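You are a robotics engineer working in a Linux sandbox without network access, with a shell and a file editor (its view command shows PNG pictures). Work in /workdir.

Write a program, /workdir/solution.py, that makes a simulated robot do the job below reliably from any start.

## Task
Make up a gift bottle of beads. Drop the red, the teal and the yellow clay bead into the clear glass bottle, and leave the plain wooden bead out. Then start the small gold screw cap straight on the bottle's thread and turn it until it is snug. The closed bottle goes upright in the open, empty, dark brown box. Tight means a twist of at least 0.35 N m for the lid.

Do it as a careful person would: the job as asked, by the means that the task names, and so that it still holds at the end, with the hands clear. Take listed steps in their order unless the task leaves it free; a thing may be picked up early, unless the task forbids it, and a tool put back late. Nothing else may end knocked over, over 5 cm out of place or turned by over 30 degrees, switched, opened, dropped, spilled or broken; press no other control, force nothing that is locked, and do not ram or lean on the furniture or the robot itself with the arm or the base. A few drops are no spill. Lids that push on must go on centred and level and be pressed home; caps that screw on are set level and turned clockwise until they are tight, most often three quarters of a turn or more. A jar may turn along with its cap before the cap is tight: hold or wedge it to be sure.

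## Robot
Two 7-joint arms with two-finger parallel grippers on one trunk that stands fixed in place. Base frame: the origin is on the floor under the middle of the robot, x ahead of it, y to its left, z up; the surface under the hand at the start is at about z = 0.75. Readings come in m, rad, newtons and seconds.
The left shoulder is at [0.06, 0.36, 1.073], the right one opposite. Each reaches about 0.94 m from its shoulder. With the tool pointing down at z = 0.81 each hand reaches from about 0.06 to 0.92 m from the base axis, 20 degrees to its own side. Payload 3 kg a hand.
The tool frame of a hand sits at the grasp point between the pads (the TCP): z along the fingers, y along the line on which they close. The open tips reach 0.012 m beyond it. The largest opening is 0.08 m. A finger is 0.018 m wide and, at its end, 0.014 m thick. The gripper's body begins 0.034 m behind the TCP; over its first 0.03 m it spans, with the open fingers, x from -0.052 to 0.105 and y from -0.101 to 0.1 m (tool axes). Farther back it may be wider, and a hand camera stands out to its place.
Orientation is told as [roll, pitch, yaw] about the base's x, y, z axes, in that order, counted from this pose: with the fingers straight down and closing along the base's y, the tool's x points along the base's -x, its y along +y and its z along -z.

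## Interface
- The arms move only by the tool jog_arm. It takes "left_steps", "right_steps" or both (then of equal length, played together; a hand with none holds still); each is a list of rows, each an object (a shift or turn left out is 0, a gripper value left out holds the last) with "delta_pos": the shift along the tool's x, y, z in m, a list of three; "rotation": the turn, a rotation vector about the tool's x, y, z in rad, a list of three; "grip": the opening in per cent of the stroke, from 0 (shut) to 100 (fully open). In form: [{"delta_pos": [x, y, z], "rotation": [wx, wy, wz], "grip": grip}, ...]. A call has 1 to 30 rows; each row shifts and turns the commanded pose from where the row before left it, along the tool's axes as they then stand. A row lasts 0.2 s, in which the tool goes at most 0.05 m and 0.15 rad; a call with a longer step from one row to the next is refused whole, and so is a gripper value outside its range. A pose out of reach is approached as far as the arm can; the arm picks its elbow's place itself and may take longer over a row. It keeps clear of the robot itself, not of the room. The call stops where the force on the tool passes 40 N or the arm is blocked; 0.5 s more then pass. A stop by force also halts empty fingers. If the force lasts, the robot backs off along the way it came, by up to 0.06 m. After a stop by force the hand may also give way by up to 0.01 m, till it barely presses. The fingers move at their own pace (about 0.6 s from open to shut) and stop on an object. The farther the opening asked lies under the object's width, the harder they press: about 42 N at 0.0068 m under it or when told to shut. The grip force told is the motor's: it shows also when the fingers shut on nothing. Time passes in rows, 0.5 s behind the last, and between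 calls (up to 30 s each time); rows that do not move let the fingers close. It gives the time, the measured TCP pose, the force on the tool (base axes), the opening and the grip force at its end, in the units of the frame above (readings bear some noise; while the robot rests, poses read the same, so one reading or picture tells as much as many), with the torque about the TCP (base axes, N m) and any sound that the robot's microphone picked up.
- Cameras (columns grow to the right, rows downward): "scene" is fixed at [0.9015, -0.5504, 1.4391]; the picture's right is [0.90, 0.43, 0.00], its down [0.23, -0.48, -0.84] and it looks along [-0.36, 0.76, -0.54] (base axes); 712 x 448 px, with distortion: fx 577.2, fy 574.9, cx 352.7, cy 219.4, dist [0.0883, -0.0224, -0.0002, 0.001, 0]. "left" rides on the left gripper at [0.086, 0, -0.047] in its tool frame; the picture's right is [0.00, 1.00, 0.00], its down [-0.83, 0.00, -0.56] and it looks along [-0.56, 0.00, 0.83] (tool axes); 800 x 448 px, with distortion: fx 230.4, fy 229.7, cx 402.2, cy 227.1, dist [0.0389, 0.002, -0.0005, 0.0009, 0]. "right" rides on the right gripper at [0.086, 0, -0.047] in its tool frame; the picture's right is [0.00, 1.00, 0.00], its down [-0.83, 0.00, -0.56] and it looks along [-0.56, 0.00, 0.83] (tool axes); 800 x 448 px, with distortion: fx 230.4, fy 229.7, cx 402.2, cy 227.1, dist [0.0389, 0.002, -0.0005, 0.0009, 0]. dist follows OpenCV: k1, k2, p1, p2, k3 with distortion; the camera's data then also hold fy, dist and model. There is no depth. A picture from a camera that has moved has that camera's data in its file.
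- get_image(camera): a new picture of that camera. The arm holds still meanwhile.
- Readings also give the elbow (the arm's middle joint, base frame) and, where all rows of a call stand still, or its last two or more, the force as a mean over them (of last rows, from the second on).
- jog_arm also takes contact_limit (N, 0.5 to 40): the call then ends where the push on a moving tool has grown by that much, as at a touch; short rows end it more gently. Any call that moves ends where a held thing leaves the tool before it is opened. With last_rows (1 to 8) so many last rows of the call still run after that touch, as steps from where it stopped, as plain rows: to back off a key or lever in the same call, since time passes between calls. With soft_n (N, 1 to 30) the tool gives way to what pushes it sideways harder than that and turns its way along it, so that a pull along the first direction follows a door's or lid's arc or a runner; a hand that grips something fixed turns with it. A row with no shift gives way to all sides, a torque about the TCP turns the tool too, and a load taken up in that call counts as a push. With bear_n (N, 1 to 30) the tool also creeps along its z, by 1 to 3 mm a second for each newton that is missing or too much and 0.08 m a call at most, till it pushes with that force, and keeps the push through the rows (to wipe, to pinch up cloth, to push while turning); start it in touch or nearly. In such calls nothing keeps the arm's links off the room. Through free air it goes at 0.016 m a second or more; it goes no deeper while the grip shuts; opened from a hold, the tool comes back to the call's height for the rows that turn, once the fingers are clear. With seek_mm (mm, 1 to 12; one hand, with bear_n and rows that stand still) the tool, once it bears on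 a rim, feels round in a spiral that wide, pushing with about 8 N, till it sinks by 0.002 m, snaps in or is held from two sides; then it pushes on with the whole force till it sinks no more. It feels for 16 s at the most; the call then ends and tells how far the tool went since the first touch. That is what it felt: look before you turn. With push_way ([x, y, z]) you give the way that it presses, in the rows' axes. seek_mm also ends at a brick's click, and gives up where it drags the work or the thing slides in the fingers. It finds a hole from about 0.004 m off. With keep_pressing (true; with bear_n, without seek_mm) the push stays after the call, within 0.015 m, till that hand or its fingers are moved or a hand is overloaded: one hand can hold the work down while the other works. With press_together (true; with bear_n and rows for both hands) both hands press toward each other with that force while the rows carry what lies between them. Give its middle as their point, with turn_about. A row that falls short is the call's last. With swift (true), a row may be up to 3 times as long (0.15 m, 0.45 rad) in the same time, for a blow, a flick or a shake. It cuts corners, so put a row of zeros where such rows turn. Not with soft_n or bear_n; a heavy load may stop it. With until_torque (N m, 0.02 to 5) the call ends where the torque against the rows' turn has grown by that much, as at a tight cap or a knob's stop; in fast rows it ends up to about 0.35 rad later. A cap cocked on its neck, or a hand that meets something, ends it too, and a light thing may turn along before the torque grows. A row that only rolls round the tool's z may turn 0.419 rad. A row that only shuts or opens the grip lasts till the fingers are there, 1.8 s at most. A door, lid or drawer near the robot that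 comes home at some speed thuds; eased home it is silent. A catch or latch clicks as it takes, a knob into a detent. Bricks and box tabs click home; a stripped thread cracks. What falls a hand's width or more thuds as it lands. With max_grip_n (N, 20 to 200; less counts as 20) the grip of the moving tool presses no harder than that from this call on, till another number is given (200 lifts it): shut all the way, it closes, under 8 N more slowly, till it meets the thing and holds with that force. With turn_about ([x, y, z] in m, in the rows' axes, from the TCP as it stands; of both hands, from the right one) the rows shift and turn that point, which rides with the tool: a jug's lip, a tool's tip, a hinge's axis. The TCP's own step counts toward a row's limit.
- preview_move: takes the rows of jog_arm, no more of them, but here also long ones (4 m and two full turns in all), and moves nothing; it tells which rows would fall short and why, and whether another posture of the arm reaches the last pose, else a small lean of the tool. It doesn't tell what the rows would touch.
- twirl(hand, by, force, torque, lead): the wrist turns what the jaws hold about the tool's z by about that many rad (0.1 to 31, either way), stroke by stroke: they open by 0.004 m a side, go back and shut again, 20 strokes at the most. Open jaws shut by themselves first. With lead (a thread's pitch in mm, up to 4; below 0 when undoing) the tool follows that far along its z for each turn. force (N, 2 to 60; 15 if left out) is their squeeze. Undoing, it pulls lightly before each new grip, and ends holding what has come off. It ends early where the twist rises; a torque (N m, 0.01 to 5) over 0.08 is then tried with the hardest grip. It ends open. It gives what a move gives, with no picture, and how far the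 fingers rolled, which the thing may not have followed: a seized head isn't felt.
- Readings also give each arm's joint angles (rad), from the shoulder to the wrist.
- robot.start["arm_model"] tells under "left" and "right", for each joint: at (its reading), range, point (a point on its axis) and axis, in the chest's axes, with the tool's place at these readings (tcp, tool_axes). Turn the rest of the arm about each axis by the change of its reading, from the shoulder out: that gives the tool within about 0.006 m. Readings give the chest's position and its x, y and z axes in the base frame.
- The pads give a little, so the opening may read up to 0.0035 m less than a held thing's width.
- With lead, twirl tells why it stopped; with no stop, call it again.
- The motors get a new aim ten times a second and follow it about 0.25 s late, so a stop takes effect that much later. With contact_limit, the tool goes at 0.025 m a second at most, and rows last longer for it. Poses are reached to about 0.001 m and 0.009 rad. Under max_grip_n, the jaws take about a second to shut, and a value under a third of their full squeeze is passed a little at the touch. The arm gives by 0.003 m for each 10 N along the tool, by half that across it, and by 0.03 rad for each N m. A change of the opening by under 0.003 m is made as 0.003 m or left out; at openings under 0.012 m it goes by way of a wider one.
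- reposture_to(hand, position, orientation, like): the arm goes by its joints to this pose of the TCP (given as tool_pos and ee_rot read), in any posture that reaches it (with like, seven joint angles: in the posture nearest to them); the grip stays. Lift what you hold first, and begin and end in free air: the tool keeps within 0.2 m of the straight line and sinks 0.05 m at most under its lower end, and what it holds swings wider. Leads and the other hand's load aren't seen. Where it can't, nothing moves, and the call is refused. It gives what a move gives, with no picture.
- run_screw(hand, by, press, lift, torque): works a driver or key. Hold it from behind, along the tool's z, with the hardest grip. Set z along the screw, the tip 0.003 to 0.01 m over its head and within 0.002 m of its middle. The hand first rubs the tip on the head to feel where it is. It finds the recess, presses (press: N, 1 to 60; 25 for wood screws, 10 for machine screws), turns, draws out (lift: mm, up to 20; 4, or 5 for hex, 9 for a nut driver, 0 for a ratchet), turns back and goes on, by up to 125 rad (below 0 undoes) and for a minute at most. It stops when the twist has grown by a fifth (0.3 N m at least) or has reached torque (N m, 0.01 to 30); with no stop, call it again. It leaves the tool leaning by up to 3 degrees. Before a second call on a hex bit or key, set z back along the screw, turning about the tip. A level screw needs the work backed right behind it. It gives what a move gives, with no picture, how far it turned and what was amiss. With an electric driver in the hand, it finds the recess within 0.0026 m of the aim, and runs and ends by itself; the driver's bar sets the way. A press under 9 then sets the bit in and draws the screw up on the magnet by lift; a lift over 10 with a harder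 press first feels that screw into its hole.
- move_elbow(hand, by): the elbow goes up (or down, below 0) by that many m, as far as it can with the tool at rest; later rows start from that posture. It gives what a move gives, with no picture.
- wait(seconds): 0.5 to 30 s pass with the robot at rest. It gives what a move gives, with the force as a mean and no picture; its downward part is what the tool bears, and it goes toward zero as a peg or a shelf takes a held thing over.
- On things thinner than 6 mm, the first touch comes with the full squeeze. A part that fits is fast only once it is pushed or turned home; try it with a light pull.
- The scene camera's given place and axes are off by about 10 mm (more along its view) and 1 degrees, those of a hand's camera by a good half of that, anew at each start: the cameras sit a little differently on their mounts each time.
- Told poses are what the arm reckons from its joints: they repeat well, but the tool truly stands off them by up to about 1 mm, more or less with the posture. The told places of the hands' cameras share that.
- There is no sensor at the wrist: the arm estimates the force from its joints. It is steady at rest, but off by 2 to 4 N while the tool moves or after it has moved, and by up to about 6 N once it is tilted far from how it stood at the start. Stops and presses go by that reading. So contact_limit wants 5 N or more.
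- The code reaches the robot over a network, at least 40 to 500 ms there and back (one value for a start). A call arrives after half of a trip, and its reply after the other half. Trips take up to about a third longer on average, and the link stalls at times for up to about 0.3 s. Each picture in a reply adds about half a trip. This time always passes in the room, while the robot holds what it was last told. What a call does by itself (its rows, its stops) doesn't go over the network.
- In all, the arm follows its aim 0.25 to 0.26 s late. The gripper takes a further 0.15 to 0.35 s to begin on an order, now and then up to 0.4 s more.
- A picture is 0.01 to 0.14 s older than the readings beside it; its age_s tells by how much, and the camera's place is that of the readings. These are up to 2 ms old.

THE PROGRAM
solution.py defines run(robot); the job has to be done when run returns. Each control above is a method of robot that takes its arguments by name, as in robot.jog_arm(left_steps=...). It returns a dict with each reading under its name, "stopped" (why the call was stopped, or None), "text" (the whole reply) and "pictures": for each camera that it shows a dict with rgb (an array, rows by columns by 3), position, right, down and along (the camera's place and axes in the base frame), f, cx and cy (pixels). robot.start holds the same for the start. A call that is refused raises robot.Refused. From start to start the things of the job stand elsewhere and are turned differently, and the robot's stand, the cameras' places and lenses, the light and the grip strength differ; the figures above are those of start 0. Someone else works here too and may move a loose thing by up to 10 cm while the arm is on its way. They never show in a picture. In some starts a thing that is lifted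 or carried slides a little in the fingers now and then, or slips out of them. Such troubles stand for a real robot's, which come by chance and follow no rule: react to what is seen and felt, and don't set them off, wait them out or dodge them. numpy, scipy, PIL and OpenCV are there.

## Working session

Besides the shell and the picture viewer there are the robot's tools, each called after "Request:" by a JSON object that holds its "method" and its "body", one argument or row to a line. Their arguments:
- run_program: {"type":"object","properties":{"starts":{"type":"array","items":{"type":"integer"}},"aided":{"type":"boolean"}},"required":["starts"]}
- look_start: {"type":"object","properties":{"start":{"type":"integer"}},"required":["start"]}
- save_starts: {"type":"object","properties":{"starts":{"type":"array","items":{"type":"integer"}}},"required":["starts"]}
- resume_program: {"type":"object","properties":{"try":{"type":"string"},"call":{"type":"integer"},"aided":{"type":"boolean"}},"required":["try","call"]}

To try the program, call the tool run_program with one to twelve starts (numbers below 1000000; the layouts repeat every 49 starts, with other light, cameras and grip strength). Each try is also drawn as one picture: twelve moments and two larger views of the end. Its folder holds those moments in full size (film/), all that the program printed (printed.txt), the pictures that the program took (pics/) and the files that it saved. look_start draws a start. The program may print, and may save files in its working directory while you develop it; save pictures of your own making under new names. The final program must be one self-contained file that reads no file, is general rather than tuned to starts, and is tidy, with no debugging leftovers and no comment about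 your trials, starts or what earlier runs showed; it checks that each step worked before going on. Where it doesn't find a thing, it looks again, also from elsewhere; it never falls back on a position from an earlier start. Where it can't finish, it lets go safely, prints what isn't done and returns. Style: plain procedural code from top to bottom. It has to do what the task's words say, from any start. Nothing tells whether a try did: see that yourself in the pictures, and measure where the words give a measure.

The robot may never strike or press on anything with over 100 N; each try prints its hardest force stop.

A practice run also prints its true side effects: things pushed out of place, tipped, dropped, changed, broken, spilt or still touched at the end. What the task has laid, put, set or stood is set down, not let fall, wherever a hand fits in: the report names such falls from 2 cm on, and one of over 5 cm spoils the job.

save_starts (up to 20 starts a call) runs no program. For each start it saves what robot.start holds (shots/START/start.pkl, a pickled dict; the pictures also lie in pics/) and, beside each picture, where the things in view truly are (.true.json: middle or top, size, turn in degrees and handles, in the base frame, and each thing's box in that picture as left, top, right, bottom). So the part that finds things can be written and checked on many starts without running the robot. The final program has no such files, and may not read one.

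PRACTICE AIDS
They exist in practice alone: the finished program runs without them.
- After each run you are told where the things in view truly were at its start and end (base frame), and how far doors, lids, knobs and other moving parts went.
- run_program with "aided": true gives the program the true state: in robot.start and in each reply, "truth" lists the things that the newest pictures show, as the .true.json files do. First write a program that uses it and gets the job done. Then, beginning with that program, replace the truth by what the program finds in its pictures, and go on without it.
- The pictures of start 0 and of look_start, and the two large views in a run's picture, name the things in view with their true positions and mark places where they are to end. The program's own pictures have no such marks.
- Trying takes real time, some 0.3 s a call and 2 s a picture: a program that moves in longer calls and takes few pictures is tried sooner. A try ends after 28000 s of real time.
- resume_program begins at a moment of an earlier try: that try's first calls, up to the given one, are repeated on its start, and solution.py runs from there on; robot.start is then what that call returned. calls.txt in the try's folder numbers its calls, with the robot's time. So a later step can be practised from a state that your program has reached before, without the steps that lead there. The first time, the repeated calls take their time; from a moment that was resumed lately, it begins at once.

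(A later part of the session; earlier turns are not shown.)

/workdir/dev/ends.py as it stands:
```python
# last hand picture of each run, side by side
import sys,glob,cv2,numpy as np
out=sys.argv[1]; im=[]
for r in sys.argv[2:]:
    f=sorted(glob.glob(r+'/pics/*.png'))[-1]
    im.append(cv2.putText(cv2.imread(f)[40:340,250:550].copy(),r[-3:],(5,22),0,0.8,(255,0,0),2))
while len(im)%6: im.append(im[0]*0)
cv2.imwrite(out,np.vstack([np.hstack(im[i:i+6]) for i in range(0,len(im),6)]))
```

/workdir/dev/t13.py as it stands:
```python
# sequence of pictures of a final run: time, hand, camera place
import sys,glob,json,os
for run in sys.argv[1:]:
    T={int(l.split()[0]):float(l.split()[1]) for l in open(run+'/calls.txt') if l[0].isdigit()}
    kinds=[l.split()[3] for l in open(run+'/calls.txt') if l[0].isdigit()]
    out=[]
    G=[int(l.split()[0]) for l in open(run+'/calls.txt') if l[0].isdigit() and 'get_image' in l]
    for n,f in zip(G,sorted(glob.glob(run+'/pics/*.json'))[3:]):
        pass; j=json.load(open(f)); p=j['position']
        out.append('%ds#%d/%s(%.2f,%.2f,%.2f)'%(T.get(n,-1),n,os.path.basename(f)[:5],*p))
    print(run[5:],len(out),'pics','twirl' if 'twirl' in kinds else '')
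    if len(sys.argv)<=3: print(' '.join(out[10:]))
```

Request:
{"method": "run_program", "body": {
  "starts": [759,760,762,763,764,765,766,767,768,769,770,771]
}}

```text
start 759: the program ran to its end; ended at 450 s after 254 calls; force stops 0; side effects: none; picture: runs/089_start759/film.png
truly, at the start (base frame, m): clay bead middle [0.698, -0.062, 0.758], turned -27.0 degrees; gift bottle middle [0.628, -0.122, 0.814], turned 179.0 degrees; clay bead middle [0.617, -0.346, 0.758], turned 93.0 degrees; clay bead middle [0.646, -0.448, 0.758], turned -173.0 degrees; kraft gift box inside top [0.663, 0.142, 0.752], turned 62.0 degrees; kraft gift box middle [0.663, 0.142, 0.765], turned 62.0 degrees; lid middle [0.72, 0.0, 0.758], turned 0.0 degrees; wooden plaque middle [0.865, 0.115, 0.756], turned -90.0 degrees; wood bead middle [0.64, -0.38, 0.758], turned 0.0 degrees; separated paint bottle middle [0.945, 0.15, 0.8], turned -90.0 degrees; separated paint bottle middle [0.99, 0.2, 0.8], turned -90.0 degrees
truly, at the end (base frame, m): clay bead middle [0.66, 0.158, 0.764], turned -90.0 degrees; gift bottle middle [0.661, 0.14, 0.816], turned 178.0 degrees; clay bead middle [0.668, 0.129, 0.764], turned -164.0 degrees; clay bead middle [0.649, 0.139, 0.766], turned -123.0 degrees; kraft gift box inside top [0.663, 0.142, 0.752], turned 62.0 degrees; wood bead middle [0.64, -0.38, 0.758], turned 0.0 degrees; lid middle [0.661, 0.14, 0.875], turned 82.0 degrees
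truly, parts that move: roller embosser folder turns from 0 (shut) to 110 (open) degrees: -0 at the start, -0 to -0 on the way, -0 at the end; roller embosser plate slides from 0 (shut) to 250 (open) mm: 0 at the start, 0 to 0 on the way, 0 at the end
done

start 760: the program ran to its end; ended at 875 s after 534 calls; force stops 0; side effects: none; picture: runs/089_start760/film.png
truly, at the start (base frame, m): clay bead middle [0.552, 0.08, 0.758], turned 170.0 degrees; gift bottle middle [0.669, -0.238, 0.814], turned 70.0 degrees; clay bead middle [0.736, -0.293, 0.758], turned 103.0 degrees; clay bead middle [0.638, -0.404, 0.758], turned 62.0 degrees; kraft gift box inside top [0.795, 0.009, 0.752], turned 23.0 degrees; lid middle [0.67, 0.05, 0.758], turned 0.0 degrees; wood bead middle [0.59, -0.33, 0.758], turned 0.0 degrees; wooden plaque middle [0.815, 0.165, 0.756], turned -90.0 degrees; kraft gift box middle [0.795, 0.009, 0.765], turned 23.0 degrees; separated paint bottle middle [0.895, 0.2, 0.8], turned -90.0 degrees
truly, at the end (base frame, m): clay bead middle [0.791, 0.01, 0.764], turned 152.0 degrees; gift bottle middle [0.793, 0.007, 0.816], turned 54.0 degrees; clay bead middle [0.813, 0.001, 0.766], turned 69.0 degrees; clay bead middle [0.795, -0.01, 0.766], turned -57.0 degrees; kraft gift box inside top [0.795, 0.009, 0.752], turned 23.0 degrees; wood bead middle [0.59, -0.33, 0.758], turned 0.0 degrees
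truly, parts that move: glue gun trigger slides from 0 (shut) to 14 (open) mm: -0 at the start, -0 to -0 on the way, -0 at the end; roller embosser folder turns from 0 (shut) to 110 (open) degrees: -0 at the start, -0 to -0 on the way, -0 at the end; roller embosser plate slides from 0 (shut) to 250 (open) mm: 0 at the start, 0 to 0 on the way, 0 at the end
done

start 762: the program ran to its end; ended at 544 s after 283 calls; force stops 0; side effects: none; picture: runs/089_start762/film.png
truly, at the start (base frame, m): clay bead middle [0.565, 0.165, 0.758], turned 128.0 degrees; gift bottle middle [0.653, -0.125, 0.814], turned 90.0 degrees; clay bead middle [0.709, 0.001, 0.758], turned -143.0 degrees; clay bead middle [0.531, -0.43, 0.758], turned 43.0 degrees; kraft gift box inside top [0.653, 0.397, 0.752], turned -74.0 degrees; wood bead middle [0.59, -0.33, 0.758], turned 0.0 degrees; kraft gift box middle [0.653, 0.397, 0.765], turned -74.0 degrees; lid middle [0.67, 0.05, 0.758], turned 0.0 degrees; badge back middle [0.82, -0.16, 0.753], turned -90.0 degrees; plain card middle [0.85, -0.27, 0.75], turned -90.0 degrees; badge front middle [0.82, -0.08, 0.754], turned -90.0 degrees
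truly, at the end (base frame, m): clay bead middle [0.669, 0.408, 0.764], turned -155.0 degrees; gift bottle middle [0.655, 0.396, 0.816], turned 96.0 degrees; clay bead middle [0.671, 0.387, 0.766], turned 150.0 degrees; clay bead middle [0.647, 0.387, 0.764], turned 135.0 degrees; kraft gift box inside top [0.653, 0.397, 0.752], turned -74.0 degrees; lid middle [0.655, 0.396, 0.875], turned 141.0 degrees; wood bead middle [0.59, -0.33, 0.758], turned 0.0 degrees; kraft gift box middle [0.653, 0.397, 0.765], turned -74.0 degrees
truly, parts that move: glue gun trigger slides from 0 (shut) to 14 (open) mm: -0 at the start, -0 to -0 on the way, -0 at the end; roller embosser folder turns from 0 (shut) to 110 (open) degrees: -0 at the start, -0 to -0 on the way, -0 at the end; roller embosser plate slides from 0 (shut) to 250 (open) mm: 0 at the start, 0 to 0 on the way, 0 at the end; roller embosser roller bearing slides from 0 (shut) to 5 (open) mm: -0 at the start, -0 to -0 on the way, -0 at the end
done

start 763: the program ran to its end; ended at 423 s after 276 calls; force stops 0; side effects: none; picture: runs/089_start763/film.png
truly, at the start (base frame, m): clay bead middle [0.625, -0.244, 0.758], turned 97.0 degrees; gift bottle middle [0.63, -0.088, 0.814], turned 94.0 degrees; clay bead middle [0.563, -0.121, 0.758], turned -171.0 degrees; clay bead middle [0.578, -0.193, 0.758], turned 83.0 degrees; kraft gift box inside top [0.611, 0.126, 0.752], turned -108.0 degrees; wood bead middle [0.59, -0.38, 0.758], turned 0.0 degrees; kraft gift box middle [0.611, 0.126, 0.765], turned -108.0 degrees; badge back middle [0.82, -0.21, 0.753], turned -90.0 degrees; plain card middle [0.85, -0.32, 0.75], turned -90.0 degrees
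truly, at the end (base frame, m): clay bead middle [0.613, 0.123, 0.764], turned 108.0 degrees; gift bottle middle [0.612, 0.126, 0.816], turned 107.0 degrees; clay bead middle [0.603, 0.141, 0.764], turned -140.0 degrees; clay bead middle [0.613, 0.105, 0.766], turned 2.0 degrees; kraft gift box inside top [0.611, 0.126, 0.752], turned -108.0 degrees; wood bead middle [0.59, -0.38, 0.758], turned 0.0 degrees; lid middle [0.612, 0.126, 0.875], turned -150.0 degrees
truly, parts that move: paint shaker power switch turns from -7 (shut) to 7 (open) degrees: -7 at the start, -7 to -7 on the way, -7 at the end
done

start 764: the program ran to its end; ended at 375 s after 235 calls; force stops 0; side effects: none; picture: runs/089_start764/film.png
truly, at the start (base frame, m): clay bead middle [0.527, -0.166, 0.758], turned -168.0 degrees; gift bottle middle [0.677, -0.27, 0.814], turned -163.0 degrees; clay bead middle [0.601, -0.148, 0.758], turned 11.0 degrees; clay bead middle [0.579, -0.369, 0.758], turned 52.0 degrees; kraft gift box inside top [0.858, 0.298, 0.752], turned -93.0 degrees; lid middle [0.67, 0.05, 0.758], turned 0.0 degrees; wood bead middle [0.59, -0.33, 0.758], turned 0.0 degrees; wooden plaque middle [0.815, 0.165, 0.756], turned -90.0 degrees; separated paint bottle middle [0.895, 0.2, 0.8], turned -90.0 degrees
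truly, at the end (base frame, m): clay bead middle [0.841, 0.302, 0.764], turned -173.0 degrees; gift bottle middle [0.858, 0.298, 0.816], turned -164.0 degrees; clay bead middle [0.868, 0.301, 0.764], turned 3.0 degrees; clay bead middle [0.851, 0.281, 0.766], turned 61.0 degrees; kraft gift box inside top [0.858, 0.298, 0.752], turned -93.0 degrees; wood bead middle [0.59, -0.33, 0.758], turned 0.0 degrees
truly, parts that move: glue gun trigger slides from 0 (shut) to 14 (open) mm: -0 at the start, -0 to -0 on the way, -0 at the end; roller embosser folder turns from 0 (shut) to 110 (open) degrees: -0 at the start, -0 to -0 on the way, -0 at the end; roller embosser plate slides from 0 (shut) to 250 (open) mm: 0 at the start, 0 to 0 on the way, 0 at the end; resin lamp start button slides from 0 (shut) to 2 (open) mm: -0 at the start, -0 to -0 on the way, -0 at the end; paint shaker power switch turns from -7 (shut) to 7 (open) degrees: -7 at the start, -7 to -7 on the way, -7 at the end; resin lamp tray slides from 0 (shut) to 115 (open) mm: 0 at the start, 0 to 0 on the way, 0 at the end; paint shaker cup slides from 0 (shut) to 3 (open) mm: -0 at the start, -0 to -0 on the way, -0 at the end; resin lamp power switch turns from -7 (shut) to 7 (open) degrees: -7 at the start, -7 to -7 on the way, -7 at the end
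done

start 765: the program ran to its end; ended at 404 s after 245 calls; force stops 0; side effects: none; picture: runs/089_start765/film.png
truly, at the start (base frame, m): clay bead middle [0.657, -0.123, 0.758], turned -131.0 degrees; gift bottle middle [0.62, 0.037, 0.814], turned 145.0 degrees; clay bead middle [0.78, -0.149, 0.758], turned 159.0 degrees; clay bead middle [0.705, -0.191, 0.758], turned -83.0 degrees; kraft gift box inside top [0.633, 0.223, 0.752], turned -97.0 degrees; wood bead middle [0.64, -0.38, 0.758], turned 0.0 degrees; kraft gift box middle [0.633, 0.223, 0.765], turned -97.0 degrees
truly, at the end (base frame, m): clay bead middle [0.645, 0.238, 0.764], turned -122.0 degrees; gift bottle middle [0.634, 0.223, 0.816], turned 143.0 degrees; clay bead middle [0.619, 0.213, 0.766], turned -110.0 degrees; clay bead middle [0.639, 0.219, 0.766], turned 168.0 degrees; kraft gift box inside top [0.633, 0.223, 0.752], turned -97.0 degrees; lid middle [0.634, 0.223, 0.875], turned -68.0 degrees; wood bead middle [0.64, -0.38, 0.758], turned 0.0 degrees; kraft gift box middle [0.633, 0.223, 0.765], turned -97.0 degrees
done

start 766: the program ran to its end; ended at 388 s after 242 calls; force stops 0; side effects: none; picture: runs/089_start766/film.png
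truly, at the start (base frame, m): clay bead middle [0.717, 0.074, 0.758], turned 82.0 degrees; gift bottle middle [0.558, 0.109, 0.814], turned -47.0 degrees; clay bead middle [0.746, -0.135, 0.758], turned -168.0 degrees; clay bead middle [0.766, -0.181, 0.758], turned -10.0 degrees; kraft gift box inside top [0.675, 0.331, 0.752], turned 174.0 degrees; wood bead middle [0.59, -0.28, 0.758], turned 0.0 degrees; kraft gift box middle [0.675, 0.331, 0.765], turned 174.0 degrees; filled resin mould middle [0.82, 0.47, 0.758], turned -90.0 degrees; wooden plaque middle [0.815, 0.215, 0.756], turned -90.0 degrees; lid middle [0.67, 0.1, 0.758], turned 0.0 degrees
truly, at the end (base frame, m): clay bead middle [0.666, 0.318, 0.764], turned 91.0 degrees; gift bottle middle [0.674, 0.332, 0.816], turned -47.0 degrees; clay bead middle [0.667, 0.346, 0.764], turned -132.0 degrees; clay bead middle [0.687, 0.324, 0.766], turned -135.0 degrees; kraft gift box inside top [0.675, 0.331, 0.752], turned 174.0 degrees; lid middle [0.674, 0.332, 0.875], turned 163.0 degrees; wood bead middle [0.59, -0.28, 0.758], turned 0.0 degrees; kraft gift box middle [0.675, 0.331, 0.765], turned 174.0 degrees
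truly, parts that move: resin lamp start button slides from 0 (shut) to 2 (open) mm: -0 at the start, -0 to -0 on the way, -0 at the end; paint shaker power switch turns from -7 (shut) to 7 (open) degrees: -7 at the start, -7 to -7 on the way, -7 at the end
done

start 767: the program ran to its end; ended at 350 s after 199 calls; force stops 0; side effects: none; picture: runs/089_start767/film.png
truly, at the start (base frame, m): clay bead middle [0.786, -0.15, 0.758], turned 177.0 degrees; gift bottle middle [0.631, -0.088, 0.814], turned 119.0 degrees; clay bead middle [0.786, -0.371, 0.758], turned 142.0 degrees; clay bead middle [0.62, -0.393, 0.758], turned -38.0 degrees; kraft gift box inside top [0.617, 0.324, 0.752], turned 84.0 degrees; wood bead middle [0.64, -0.33, 0.758], turned 0.0 degrees; lid middle [0.72, 0.05, 0.758], turned 0.0 degrees; kraft gift box middle [0.617, 0.324, 0.765], turned 84.0 degrees; wooden plaque middle [0.865, 0.165, 0.756], turned -90.0 degrees; separated paint bottle middle [0.945, 0.2, 0.8], turned -90.0 degrees
truly, at the end (base frame, m): clay bead middle [0.628, 0.333, 0.764], turned 161.0 degrees; gift bottle middle [0.617, 0.326, 0.816], turned 117.0 degrees; clay bead middle [0.608, 0.341, 0.766], turned 8.0 degrees; clay bead middle [0.608, 0.318, 0.766], turned -54.0 degrees; kraft gift box inside top [0.617, 0.324, 0.752], turned 84.0 degrees; lid middle [0.617, 0.326, 0.875], turned 78.0 degrees; kraft gift box middle [0.617, 0.324, 0.765], turned 84.0 degrees; wood bead middle [0.64, -0.33, 0.758], turned 0.0 degrees
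truly, parts that move: roller embosser folder turns from 0 (shut) to 110 (open) degrees: -0 at the start, -0 to -0 on the way, -0 at the end; roller embosser plate slides from 0 (shut) to 250 (open) mm: 0 at the start, 0 to 0 on the way, 0 at the end
done

start 768: the program ran to its end; ended at 378 s after 230 calls; force stops 0; side effects: none; picture: runs/089_start768/film.png
truly, at the start (base frame, m): clay bead middle [0.805, 0.071, 0.758], turned -111.0 degrees; gift bottle middle [0.61, -0.223, 0.814], turned 68.0 degrees; clay bead middle [0.521, -0.364, 0.758], turned -32.0 degrees; clay bead middle [0.733, -0.168, 0.758], turned -8.0 degrees; kraft gift box inside top [0.584, 0.193, 0.752], turned -130.0 degrees; wood bead middle [0.59, -0.33, 0.758], turned 0.0 degrees; lid middle [0.67, 0.05, 0.758], turned 0.0 degrees; kraft gift box middle [0.584, 0.193, 0.765], turned -130.0 degrees
truly, at the end (base frame, m): clay bead middle [0.592, 0.199, 0.764], turned 135.0 degrees; gift bottle middle [0.584, 0.19, 0.816], turned 68.0 degrees; clay bead middle [0.573, 0.205, 0.766], turned -107.0 degrees; clay bead middle [0.576, 0.185, 0.766], turned 20.0 degrees; kraft gift box inside top [0.584, 0.193, 0.752], turned -130.0 degrees; lid middle [0.584, 0.19, 0.875], turned 158.0 degrees; wood bead middle [0.59, -0.33, 0.758], turned 0.0 degrees; kraft gift box middle [0.584, 0.193, 0.765], turned -130.0 degrees
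truly, parts that move: glue gun trigger slides from 0 (shut) to 14 (open) mm: -0 at the start, -0 to -0 on the way, -0 at the end; glue gun base power switch turns from -7 (shut) to 7 (open) degrees: -7 at the start, -7 to -7 on the way, -7 at the end; roller embosser plate slides from 0 (shut) to 250 (open) mm: 0 at the start, 0 to 0 on the way, 0 at the end; roller embosser folder turns from 0 (shut) to 110 (open) degrees: -0 at the start, -0 to -0 on the way, -0 at the end
done

start 769: the program ran to its end; ended at 364 s after 231 calls; force stops 0; side effects: none; picture: runs/089_start769/film.png
truly, at the start (base frame, m): clay bead middle [0.59, -0.102, 0.758], turned -93.0 degrees; gift bottle middle [0.747, -0.024, 0.814], turned 90.0 degrees; clay bead middle [0.605, -0.24, 0.758], turned 144.0 degrees; clay bead middle [0.65, -0.142, 0.758], turned -108.0 degrees; kraft gift box inside top [0.692, 0.382, 0.752], turned 4.0 degrees; wood bead middle [0.59, -0.33, 0.758], turned 0.0 degrees; lid middle [0.67, 0.05, 0.758], turned 0.0 degrees; kraft gift box middle [0.692, 0.382, 0.765], turned 4.0 degrees; wooden plaque middle [0.815, 0.165, 0.756], turned -90.0 degrees; separated paint bottle middle [0.895, 0.2, 0.8], turned -90.0 degrees
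truly, at the end (base frame, m): clay bead middle [0.707, 0.372, 0.764], turned 70.0 degrees; gift bottle middle [0.693, 0.381, 0.816], turned 90.0 degrees; clay bead middle [0.679, 0.377, 0.764], turned -75.0 degrees; clay bead middle [0.693, 0.395, 0.766], turned 144.0 degrees; kraft gift box inside top [0.692, 0.382, 0.752], turned 4.0 degrees; lid middle [0.693, 0.381, 0.875], turned -130.0 degrees; wood bead middle [0.59, -0.33, 0.758], turned 0.0 degrees; kraft gift box middle [0.692, 0.382, 0.765], turned 4.0 degrees
truly, parts that move: glue gun trigger slides from 0 (shut) to 14 (open) mm: -0 at the start, -0 to -0 on the way, -0 at the end; resin lamp start button slides from 0 (shut) to 2 (open) mm: -0 at the start, -0 to -0 on the way, -0 at the end
done

start 770: the program ran to its end; ended at 377 s after 247 calls; force stops 0; side effects: none; picture: runs/089_start770/film.png
truly, at the start (base frame, m): clay bead middle [0.583, 0.207, 0.758], turned 88.0 degrees; gift bottle middle [0.613, -0.078, 0.814], turned -169.0 degrees; clay bead middle [0.757, -0.274, 0.758], turned -98.0 degrees; clay bead middle [0.588, -0.174, 0.758], turned -147.0 degrees; kraft gift box inside top [0.685, 0.278, 0.752], turned -140.0 degrees; wood bead middle [0.59, -0.33, 0.758], turned 0.0 degrees; kraft gift box middle [0.685, 0.278, 0.765], turned -140.0 degrees; lid middle [0.67, 0.05, 0.758], turned 0.0 degrees; wooden plaque middle [0.815, 0.165, 0.756], turned -90.0 degrees; separated paint bottle middle [0.895, 0.2, 0.8], turned -90.0 degrees
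truly, at the end (base frame, m): clay bead middle [0.689, 0.259, 0.764], turned 156.0 degrees; gift bottle middle [0.685, 0.277, 0.816], turned -169.0 degrees; clay bead middle [0.665, 0.28, 0.766], turned -92.0 degrees; clay bead middle [0.703, 0.277, 0.766], turned 120.0 degrees; kraft gift box inside top [0.685, 0.278, 0.752], turned -140.0 degrees; lid middle [0.685, 0.277, 0.875], turned -126.0 degrees; wood bead middle [0.59, -0.33, 0.758], turned 0.0 degrees; kraft gift box middle [0.685, 0.278, 0.765], turned -140.0 degrees
truly, parts that move: glue gun trigger slides from 0 (shut) to 14 (open) mm: -0 at the start, -0 to -0 on the way, -0 at the end; roller embosser plate slides from 0 (shut) to 250 (open) mm: 0 at the start, 0 to 0 on the way, 0 at the end; resin lamp start button slides from 0 (shut) to 2 (open) mm: -0 at the start, -0 to -0 on the way, -0 at the end; paint shaker power switch turns from -7 (shut) to 7 (open) degrees: -7 at the start, -7 to -7 on the way, -7 at the end
done

start 771: the program ran to its end; ended at 1066 s after 575 calls; force stops 0; side effects: none; picture: runs/089_start771/film.png
truly, at the start (base frame, m): clay bead middle [0.612, -0.204, 0.758], turned -22.0 degrees; gift bottle middle [0.762, -0.201, 0.814], turned 113.0 degrees; clay bead middle [0.64, -0.005, 0.758], turned -164.0 degrees; clay bead middle [0.773, -0.301, 0.758], turned 25.0 degrees; kraft gift box inside top [0.607, 0.106, 0.752], turned 99.0 degrees; wood bead middle [0.64, -0.38, 0.758], turned 0.0 degrees
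truly, at the end (base frame, m): clay bead middle [0.603, 0.094, 0.764], turned 176.0 degrees; gift bottle middle [0.609, 0.106, 0.816], turned 112.0 degrees; clay bead middle [0.626, 0.103, 0.766], turned 104.0 degrees; clay bead middle [0.606, 0.118, 0.766], turned 59.0 degrees; kraft gift box inside top [0.607, 0.106, 0.752], turned 99.0 degrees; wood bead middle [0.64, -0.38, 0.758], turned 0.0 degrees; lid middle [0.609, 0.106, 0.875], turned 146.0 degrees
done
```

```bash
cd /workdir; python dev/t13.py runs/089_start*
```

```text
089_start759 39 pics 
089_start760 78 pics 
089_start762 39 pics 
089_start763 39 pics 
089_start764 35 pics 
089_start765 35 pics 
089_start766 33 pics 
089_start767 31 pics 
089_start768 33 pics 
089_start769 35 pics 
089_start770 33 pics 
089_start771 88 pics 
```

```bash
cd /workdir && cmp solution.py dev/final_089.py && echo same && ls runs | tail -15 && wc -l solution.py && python dev/t13.py runs/089_start760 runs/089_start771 2>&1 | head -150
```

```text
same
086_start758
087_start757
088_start757
089_start759
089_start760
089_start762
089_start763
089_start764
089_start765
089_start766
089_start767
089_start768
089_start769
089_start770
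089_start771
1307 solution.py
089_start760 78 pics 
63s#42/050_r(0.58,-0.26,0.98) 82s#55/066_r(0.55,-0.13,0.98) 91s#60/073_l(0.48,0.12,0.98) 107s#65/080_l(0.55,-0.12,0.98) 110s#68/083_l(0.55,-0.11,0.94) 114s#72/088_l(0.55,-0.11,0.98) 123s#77/094_r(0.65,-0.30,0.98) 142s#88/108_r(0.55,-0.12,0.98) 147s#92/112_r(0.55,-0.12,0.94) 151s#96/117_r(0.55,-0.12,0.98) 154s#99/120_r(0.55,-0.40,0.98) 169s#105/127_r(0.55,-0.12,0.98) 172s#107/130_r(0.55,-0.12,0.94) 174s#110/133_r(0.55,-0.12,0.98) 179s#115/138_r(0.56,-0.15,0.98) 191s#123/147_l(0.59,0.09,0.98) 237s#147/175_r(0.60,-0.18,0.95) 271s#166/196_r(0.56,-0.15,0.98) 293s#182/214_r(0.53,-0.18,0.98) 296s#186/218_r(0.53,-0.18,0.98) 306s#192/224_l(0.69,0.08,0.98) 308s#194/227_l(0.69,0.08,1.06) 310s#197/230_l(0.72,0.16,1.06) 314s#201/234_l(0.67,0.03,1.06) 320s#206/239_l(0.47,0.32,1.11) 324s#209/242_l(0.55,0.15,1.03) 327s#211/245_l(0.57,0.17,1.03) 329s#213/247_l(0.51,0.00,1.11) 335s#217/251_l(0.61,0.14,1.11) 345s#223/258_r(0.47,-0.32,1.11) 347s#225/260_r(0.55,-0.15,1.03) 350s#227/262_r(0.57,-0.17,1.03) 355s#231/266_r(0.51,-0.00,1.11) 359s#235/270_r(0.61,-0.14,1.11) 401s#255/292_l(0.48,0.32,1.11) 405s#259/296_l(0.55,0.15,1.03) 411s#263/301_l(0.57,0.17,1.03) 414s#266/304_l(0.51,0.00,1.11) 417s#269/307_l(0.61,0.14,1.11) 425s#275/313_r(0.47,-0.32,1.11) 428s#278/316_r(0.55,-0.15,1.03) 433s#282/321_r(0.57,-0.17,1.03) 436s#285/324_r(0.51,0.00,1.11) 440s#289/328_r(0.61,-0.14,1.11) 554s#344/387_l(0.47,0.32,1.11) 556s#346/389_l(0.55,0.15,1.03) 561s#349/392_l(0.57,0.17,1.03) 563s#351/394_l(0.51,-0.00,1.11) 566s#354/398_l(0.61,0.14,1.11) 577s#362/406_r(0.47,-0.32,1.11) 580s#365/409_r(0.55,-0.15,1.03) 586s#369/413_r(0.57,-0.17,1.03) 588s#371/415_r(0.51,0.00,1.11) 591s#374/418_r(0.61,-0.14,1.11) 604s#379/424_r(0.53,-0.18,0.98) 616s#387/432_l(0.70,0.09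,0.98) 659s#408/454_r(0.53,-0.18,0.98) 673s#415/462_l(0.69,0.09,0.98) 716s#436/484_r(0.57,-0.21,0.95) 725s#441/489_l(0.52,-0.13,0.98) 814s#493/543_r(0.70,-0.02,0.95) 821s#498/548_r(0.52,-0.18,0.95) 834s#508/559_r(0.58,-0.13,0.95) 838s#511/562_r(0.70,-0.02,0.95) 844s#516/567_r(0.56,-0.15,0.96) 854s#521/572_r(0.70,-0.02,0.95) 866s#528/579_r(0.71,-0.03,0.95) 866s#529/580_r(0.71,-0.03,0.95)
089_start771 88 pics 
73s#42/052_r(0.68,-0.22,0.98) 76s#45/056_r(0.69,-0.17,0.98) 102s#60/075_r(0.53,-0.12,0.98) 110s#65/081_r(0.62,-0.29,0.98) 128s#72/090_r(0.53,-0.11,0.98) 134s#77/096_r(0.53,-0.11,0.94) 139s#81/100_r(0.53,-0.11,0.98) 144s#85/105_r(0.53,-0.14,0.98) 171s#103/126_r(0.53,-0.18,0.98) 182s#109/133_l(0.60,0.07,0.98) 198s#115/140_l(0.53,-0.15,0.98) 203s#118/144_l(0.53,-0.15,0.94) 206s#121/147_l(0.53,-0.15,0.98) 224s#130/157_r(0.69,-0.31,0.98) 244s#140/169_r(0.53,-0.14,0.98) 248s#143/172_r(0.53,-0.14,0.94) 255s#149/179_r(0.53,-0.14,0.98) 261s#154/184_r(0.53,-0.18,0.98) 274s#162/193_l(0.64,0.04,0.98) 318s#179/213_r(0.53,-0.18,0.98) 332s#187/221_l(0.64,0.04,0.98) 334s#189/223_l(0.64,0.04,1.06) 337s#192/227_l(0.57,0.08,1.06) 344s#197/232_l(0.47,0.32,1.11) 348s#200/235_l(0.55,0.15,1.03) 352s#202/237_l(0.57,0.17,1.03) 355s#204/240_l(0.52,-0.00,1.11) 358s#207/243_l(0.61,0.14,1.11) 367s#213/249_r(0.47,-0.32,1.11) 372s#217/253_r(0.55,-0.15,1.03) 379s#221/258_r(0.57,-0.17,1.03) 383s#224/261_r(0.51,-0.00,1.11) 385s#226/263_r(0.61,-0.14,1.11) 505s#277/319_l(0.47,0.32,1.11) 509s#280/322_l(0.55,0.15,1.03) 515s#284/326_l(0.57,0.17,1.03) 520s#287/329_l(0.51,-0.00,1.11) 523s#290/333_l(0.61,0.14,1.11) 530s#294/337_r(0.47,-0.32,1.11) 535s#298/341_r(0.55,-0.15,1.03) 540s#301/344_r(0.57,-0.17,1.03) 543s#303/346_r(0.51,0.00,1.11) 548s#307/350_r(0.61,-0.14,1.11) 558s#310/354_r(0.53,-0.18,0.98) 569s#316/360_l(0.64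,0.03,0.98) 618s#338/383_r(0.53,-0.18,0.98) 628s#344/390_l(0.65,0.09,0.98) 632s#348/394_l(0.65,0.09,1.06) 638s#352/398_l(0.58,0.12,1.06) 646s#357/403_l(0.47,0.32,1.11) 650s#360/406_l(0.55,0.15,1.03) 656s#364/411_l(0.57,0.17,1.03) 661s#368/415_l(0.51,0.00,1.11) 665s#371/418_l(0.61,0.14,1.11) 675s#378/425_r(0.47,-0.32,1.11) 678s#380/427_r(0.55,-0.15,1.03) 683s#383/430_r(0.57,-0.17,1.03) 688s#387/434_r(0.51,-0.00,1.11) 690s#389/437_r(0.61,-0.14,1.11) 808s#438/488_l(0.47,0.32,1.11) 812s#441/492_l(0.55,0.15,1.03) 818s#445/496_l(0.57,0.17,1.03) 822s#448/499_l(0.51,0.00,1.11) 826s#451/502_l(0.61,0.14,1.11) 837s#458/509_r(0.47,-0.32,1.11) 842s#462/513_r(0.55,-0.15,1.03) 847s#465/516_r(0.57,-0.17,1.03) 852s#469/521_r(0.51,-0.00,1.11) 856s#472/524_r(0.61,-0.14,1.11) 868s#476/528_r(0.53,-0.18,0.98) 878s#482/534_l(0.64,0.03,0.98) 924s#500/553_r(0.58,-0.22,0.95) 938s#508/561_l(0.53,-0.14,0.98) 1022s#549/604_l(0.59,0.20,0.95) 1027s#552/607_l(0.60,-0.05,0.95) 1042s#561/616_l(0.59,0.20,0.95) 1055s#568/624_l(0.59,0.20,0.95) 1056s#569/625_l(0.59,0.20,0.95)
```

View /workdir/runs/089_start760/film.png

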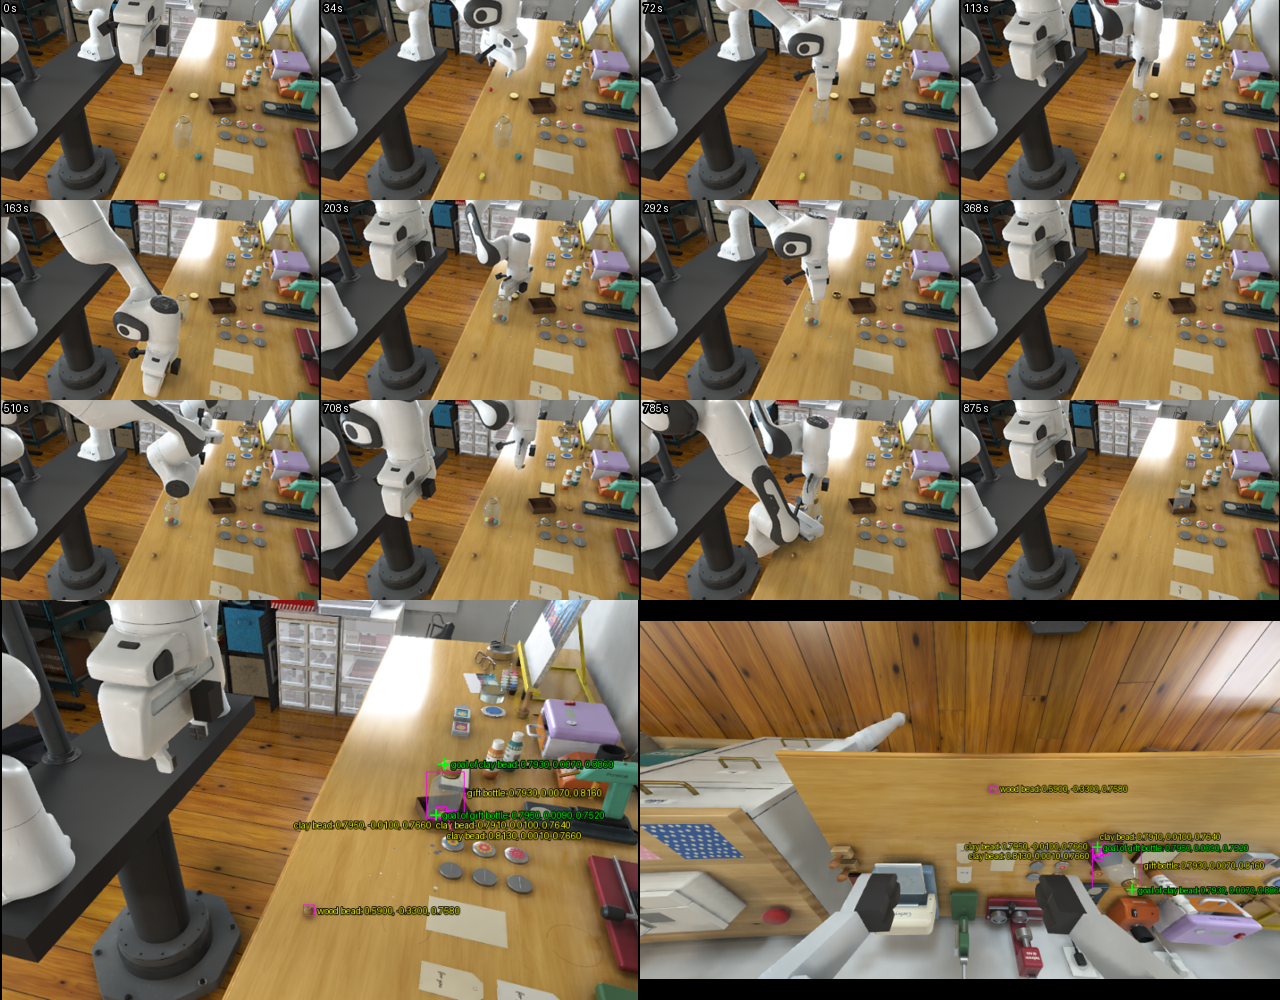

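View /workdir/runs/089_start764/film.png

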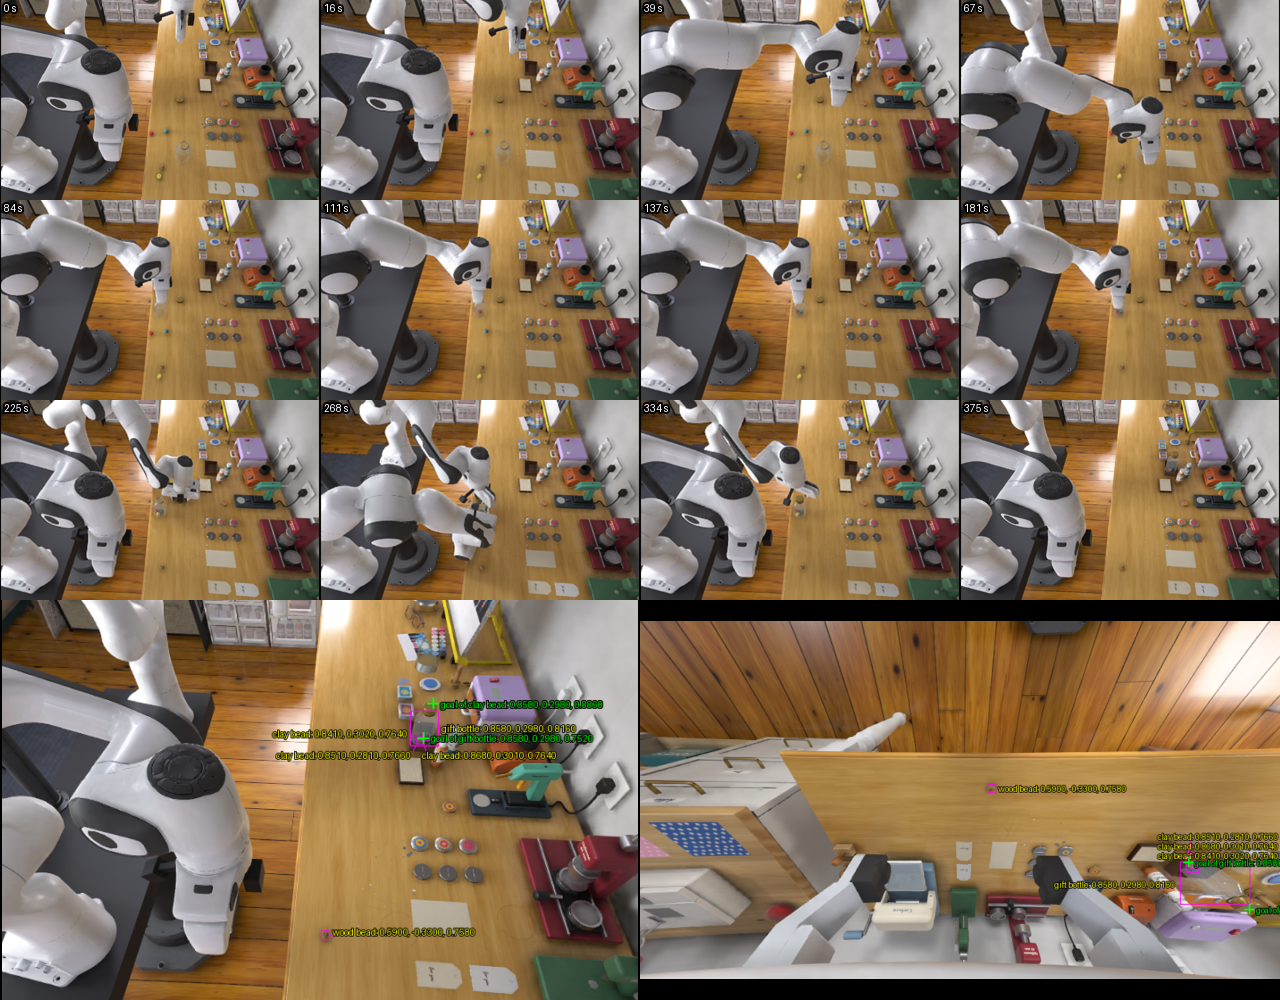

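View /workdir/runs/089_start771/film.png

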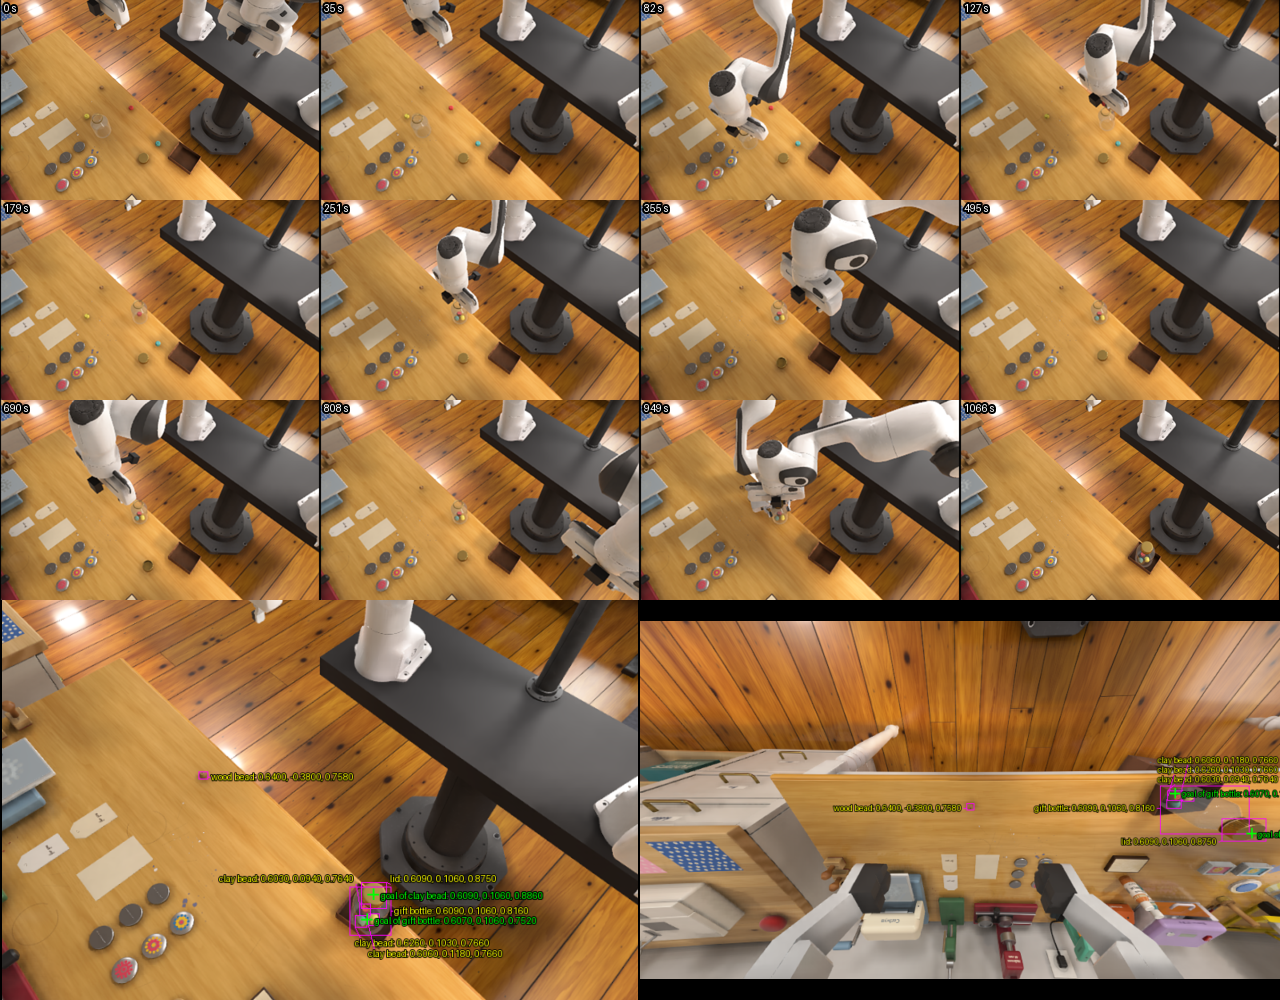

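```bash
cd /workdir && python dev/ends.py /tmp/ends_final.png runs/089_start759 runs/089_start760 runs/089_start762 runs/089_start763 runs/089_start764 runs/089_start765 runs/089_start766 runs/089_start767 runs/089_start768 runs/089_start769 runs/089_start770 runs/089_start771; for r in runs/089_*; do echo "== $r"; cat $r/printed.txt | head -5; done; ls runs/089_start760; sed -n 1,6p runs/089_start760/calls.txt | cut -c1-400
```

```text
== runs/089_start759
done
== runs/089_start760
done
== runs/089_start762
done
== runs/089_start763
done
== runs/089_start764
done
== runs/089_start765
done
== runs/089_start766
done
== runs/089_start767
done
== runs/089_start768
done
== runs/089_start769
done
== runs/089_start770
done
== runs/089_start771
done
calls.txt
film
film.png
pics
printed.txt
solution.py
1 1.6 s jog_arm
2 3.4 s jog_arm
3 4.3 s jog_arm
4 4.5 s get_image
5 6.9 s jog_arm
6 7.0 s get_image
```

```bash
cd /workdir && for s in 759 762 763 765; do python dev/t13.py runs/089_start$s; done 2>&1 | cut -c1-1800
```

```text
089_start759 39 pics 
62s#38/046_r(0.55,-0.15,0.98) 84s#52/063_r(0.53,-0.18,0.98) 94s#58/071_l(0.73,0.02,0.98) 110s#63/078_l(0.52,-0.15,0.98) 113s#66/081_l(0.52,-0.15,0.94) 116s#69/085_l(0.52,-0.15,0.98) 131s#77/095_r(0.53,-0.33,0.98) 145s#82/101_r(0.52,-0.14,0.98) 150s#87/107_r(0.52,-0.14,0.94) 156s#93/114_r(0.52,-0.14,0.98) 159s#96/117_r(0.56,-0.43,0.98) 174s#101/123_r(0.56,-0.43,0.98) 175s#103/125_r(0.63,-0.43,0.98) 191s#109/132_r(0.52,-0.14,0.98) 193s#111/135_r(0.52,-0.14,0.94) 197s#115/139_r(0.52,-0.14,0.98) 201s#118/142_r(0.53,-0.18,0.98) 213s#126/151_l(0.64,0.04,0.98) 259s#146/175_r(0.53,-0.18,0.98) 272s#154/184_l(0.70,0.14,0.98) 283s#161/191_r(0.53,-0.18,0.98) 291s#166/197_l(0.71,0.13,0.98) 334s#186/219_r(0.58,-0.22,0.95) 344s#192/226_l(0.52,-0.14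,0.98) 406s#226/263_l(0.61,0.06,0.96) 414s#231/268_l(0.56,-0.23,0.95) 427s#239/277_l(0.61,0.06,0.95) 440s#247/285_l(0.61,0.06,0.95) 441s#248/286_l(0.61,0.06,0.95)
089_start762 39 pics 
65s#41/049_l(0.48,0.20,0.98) 85s#51/061_l(0.57,-0.13,0.98) 89s#54/065_l(0.57,-0.13,0.94) 93s#59/071_l(0.57,-0.13,0.98) 97s#61/074_l(0.69,0.08,0.98) 115s#70/085_l(0.57,-0.13,0.98) 117s#72/087_l(0.57,-0.13,0.94) 120s#75/091_l(0.57,-0.13,0.98) 132s#82/099_r(0.45,-0.42,0.98) 152s#93/113_r(0.45,-0.42,0.98) 154s#95/115_r(0.53,-0.46,0.98) 170s#101/122_r(0.57,-0.12,0.98) 174s#104/126_r(0.57,-0.12,0.94) 177s#107/129_r(0.57,-0.12,0.98) 181s#111/134_r(0.57,-0.16,0.98) 193s#118/142_l(0.59,0.09,0.98) 239s#139/166_r(0.61,-0.19,0.95) 250s#146/174_l(0.57,-0.10,0.98) 323s#173/206_r(0.57,-0.16,0.98) 334s#180/213_l(0.59,0.09,0.98) 346s#187/221_r(0.57,-0.16,0.98) 355s#192/226_l(0.65,0.13,0.98) 398s#210/246_r(0.61,-0.19,0.95) 410s#217/254_l(0.57,-0.10,0.98) 499s#256/296_l(0.63,0.49,0.95) 506s#261/301_l(0.63,-0.04,0.95) 521s#268/309_l(0.63,0.49,0.95) 535s#277/318_l(0.63,0.49,0.95) 535s#278/319_l(0.63,0.49,0.95)
089_start763 39 pics 
61s#42/050_r(0.55,-0.13,0.98) 83s#56/068_r(0.48,-0.00,0.98) 89s#61/074_r(0.54,-0.26,0.98) 106s#69/084_r(0.47,0.04,0.98) 109s#71/086_r(0.47,0.04,0.94) 113s#76/092_r(0.48,0.04,0.98) 115s#78/094_r(0.50,-0.18,0.98) 134s#89/107_r(0.47,0.04,0.98) 136s#91/109_r(0.48,0.04,0.94) 140s#96/115_r(0.48,0.04,0.98) 154s#104/124_l(0.49,0.08,0.98) 177s#120/143_l(0.49,-0.02,0.98) 186s#126/150_r(0.54,-0.27,0.98) 199s#131/156_r(0.47,-0.07,0.98) 203s#134/159_r(0.47,-0.07,0.94) 207s#139/165_r(0.48,-0.07,0.98) 210s#142/168_r(0.49,-0.11,0.98) 231s#158/186_r(0.55,-0.19,0.98) 232s#160/188_r(0.53,-0.17,0.98) 242s#166/195_l(0.75,0.03,0.98) 283s#184/215_r(0.58,-0.21,0.95) 294s#191/223_l(0.52,-0.13,0.98) 382s#245/282_l(0.64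,0.22,0.95) 386s#249/286_l(0.64,-0.05,0.95) 388s#251/288_l(0.64,-0.05,1.03) 401s#259/296_l(0.64,0.22,0.95) 414s#268/306_l(0.64,0.22,0.95) 416s#271/309_l(0.64,0.22,1.03) 416s#272/310_l(0.64,0.22,1.03)
089_start765 35 pics 
58s#36/043_l(0.55,0.08,0.98) 80s#51/061_l(0.53,0.15,0.98) 90s#58/070_r(0.58,-0.16,0.98) 106s#65/079_r(0.52,0.11,0.98) 109s#68/082_r(0.52,0.11,0.94) 113s#72/087_r(0.52,0.11,0.98) 117s#76/092_r(0.70,-0.17,0.98) 134s#83/101_r(0.52,0.11,0.98) 138s#87/105_r(0.52,0.11,0.94) 143s#92/111_r(0.52,0.11,0.98) 147s#96/115_r(0.62,-0.21,0.98) 165s#105/126_r(0.52,0.11,0.98) 168s#108/129_r(0.52,0.11,0.94) 173s#113/135_r(0.52,0.11,0.98) 178s#118/140_r(0.54,0.05,0.98) 193s#125/149_l(0.79,-0.05,0.98) 240s#145/172_r(0.60,0.03,0.95) 251s#152/180_l(0.52,0.09,0.98) 364s#214/248_l(0.64,0.32,0.96) 367s#217/251_l(0.62,0.20,0.95) 369s#219/253_l(0.62,0.20,1.03) 381s#228/262_l(0.65,0.32,0.95) 393s#236/271_l(0.65,0.32,0.95) 396s#239/274_l(0.65,0.32,1.03) 396s#240/275_l(0.65,0.32,1.03)
```

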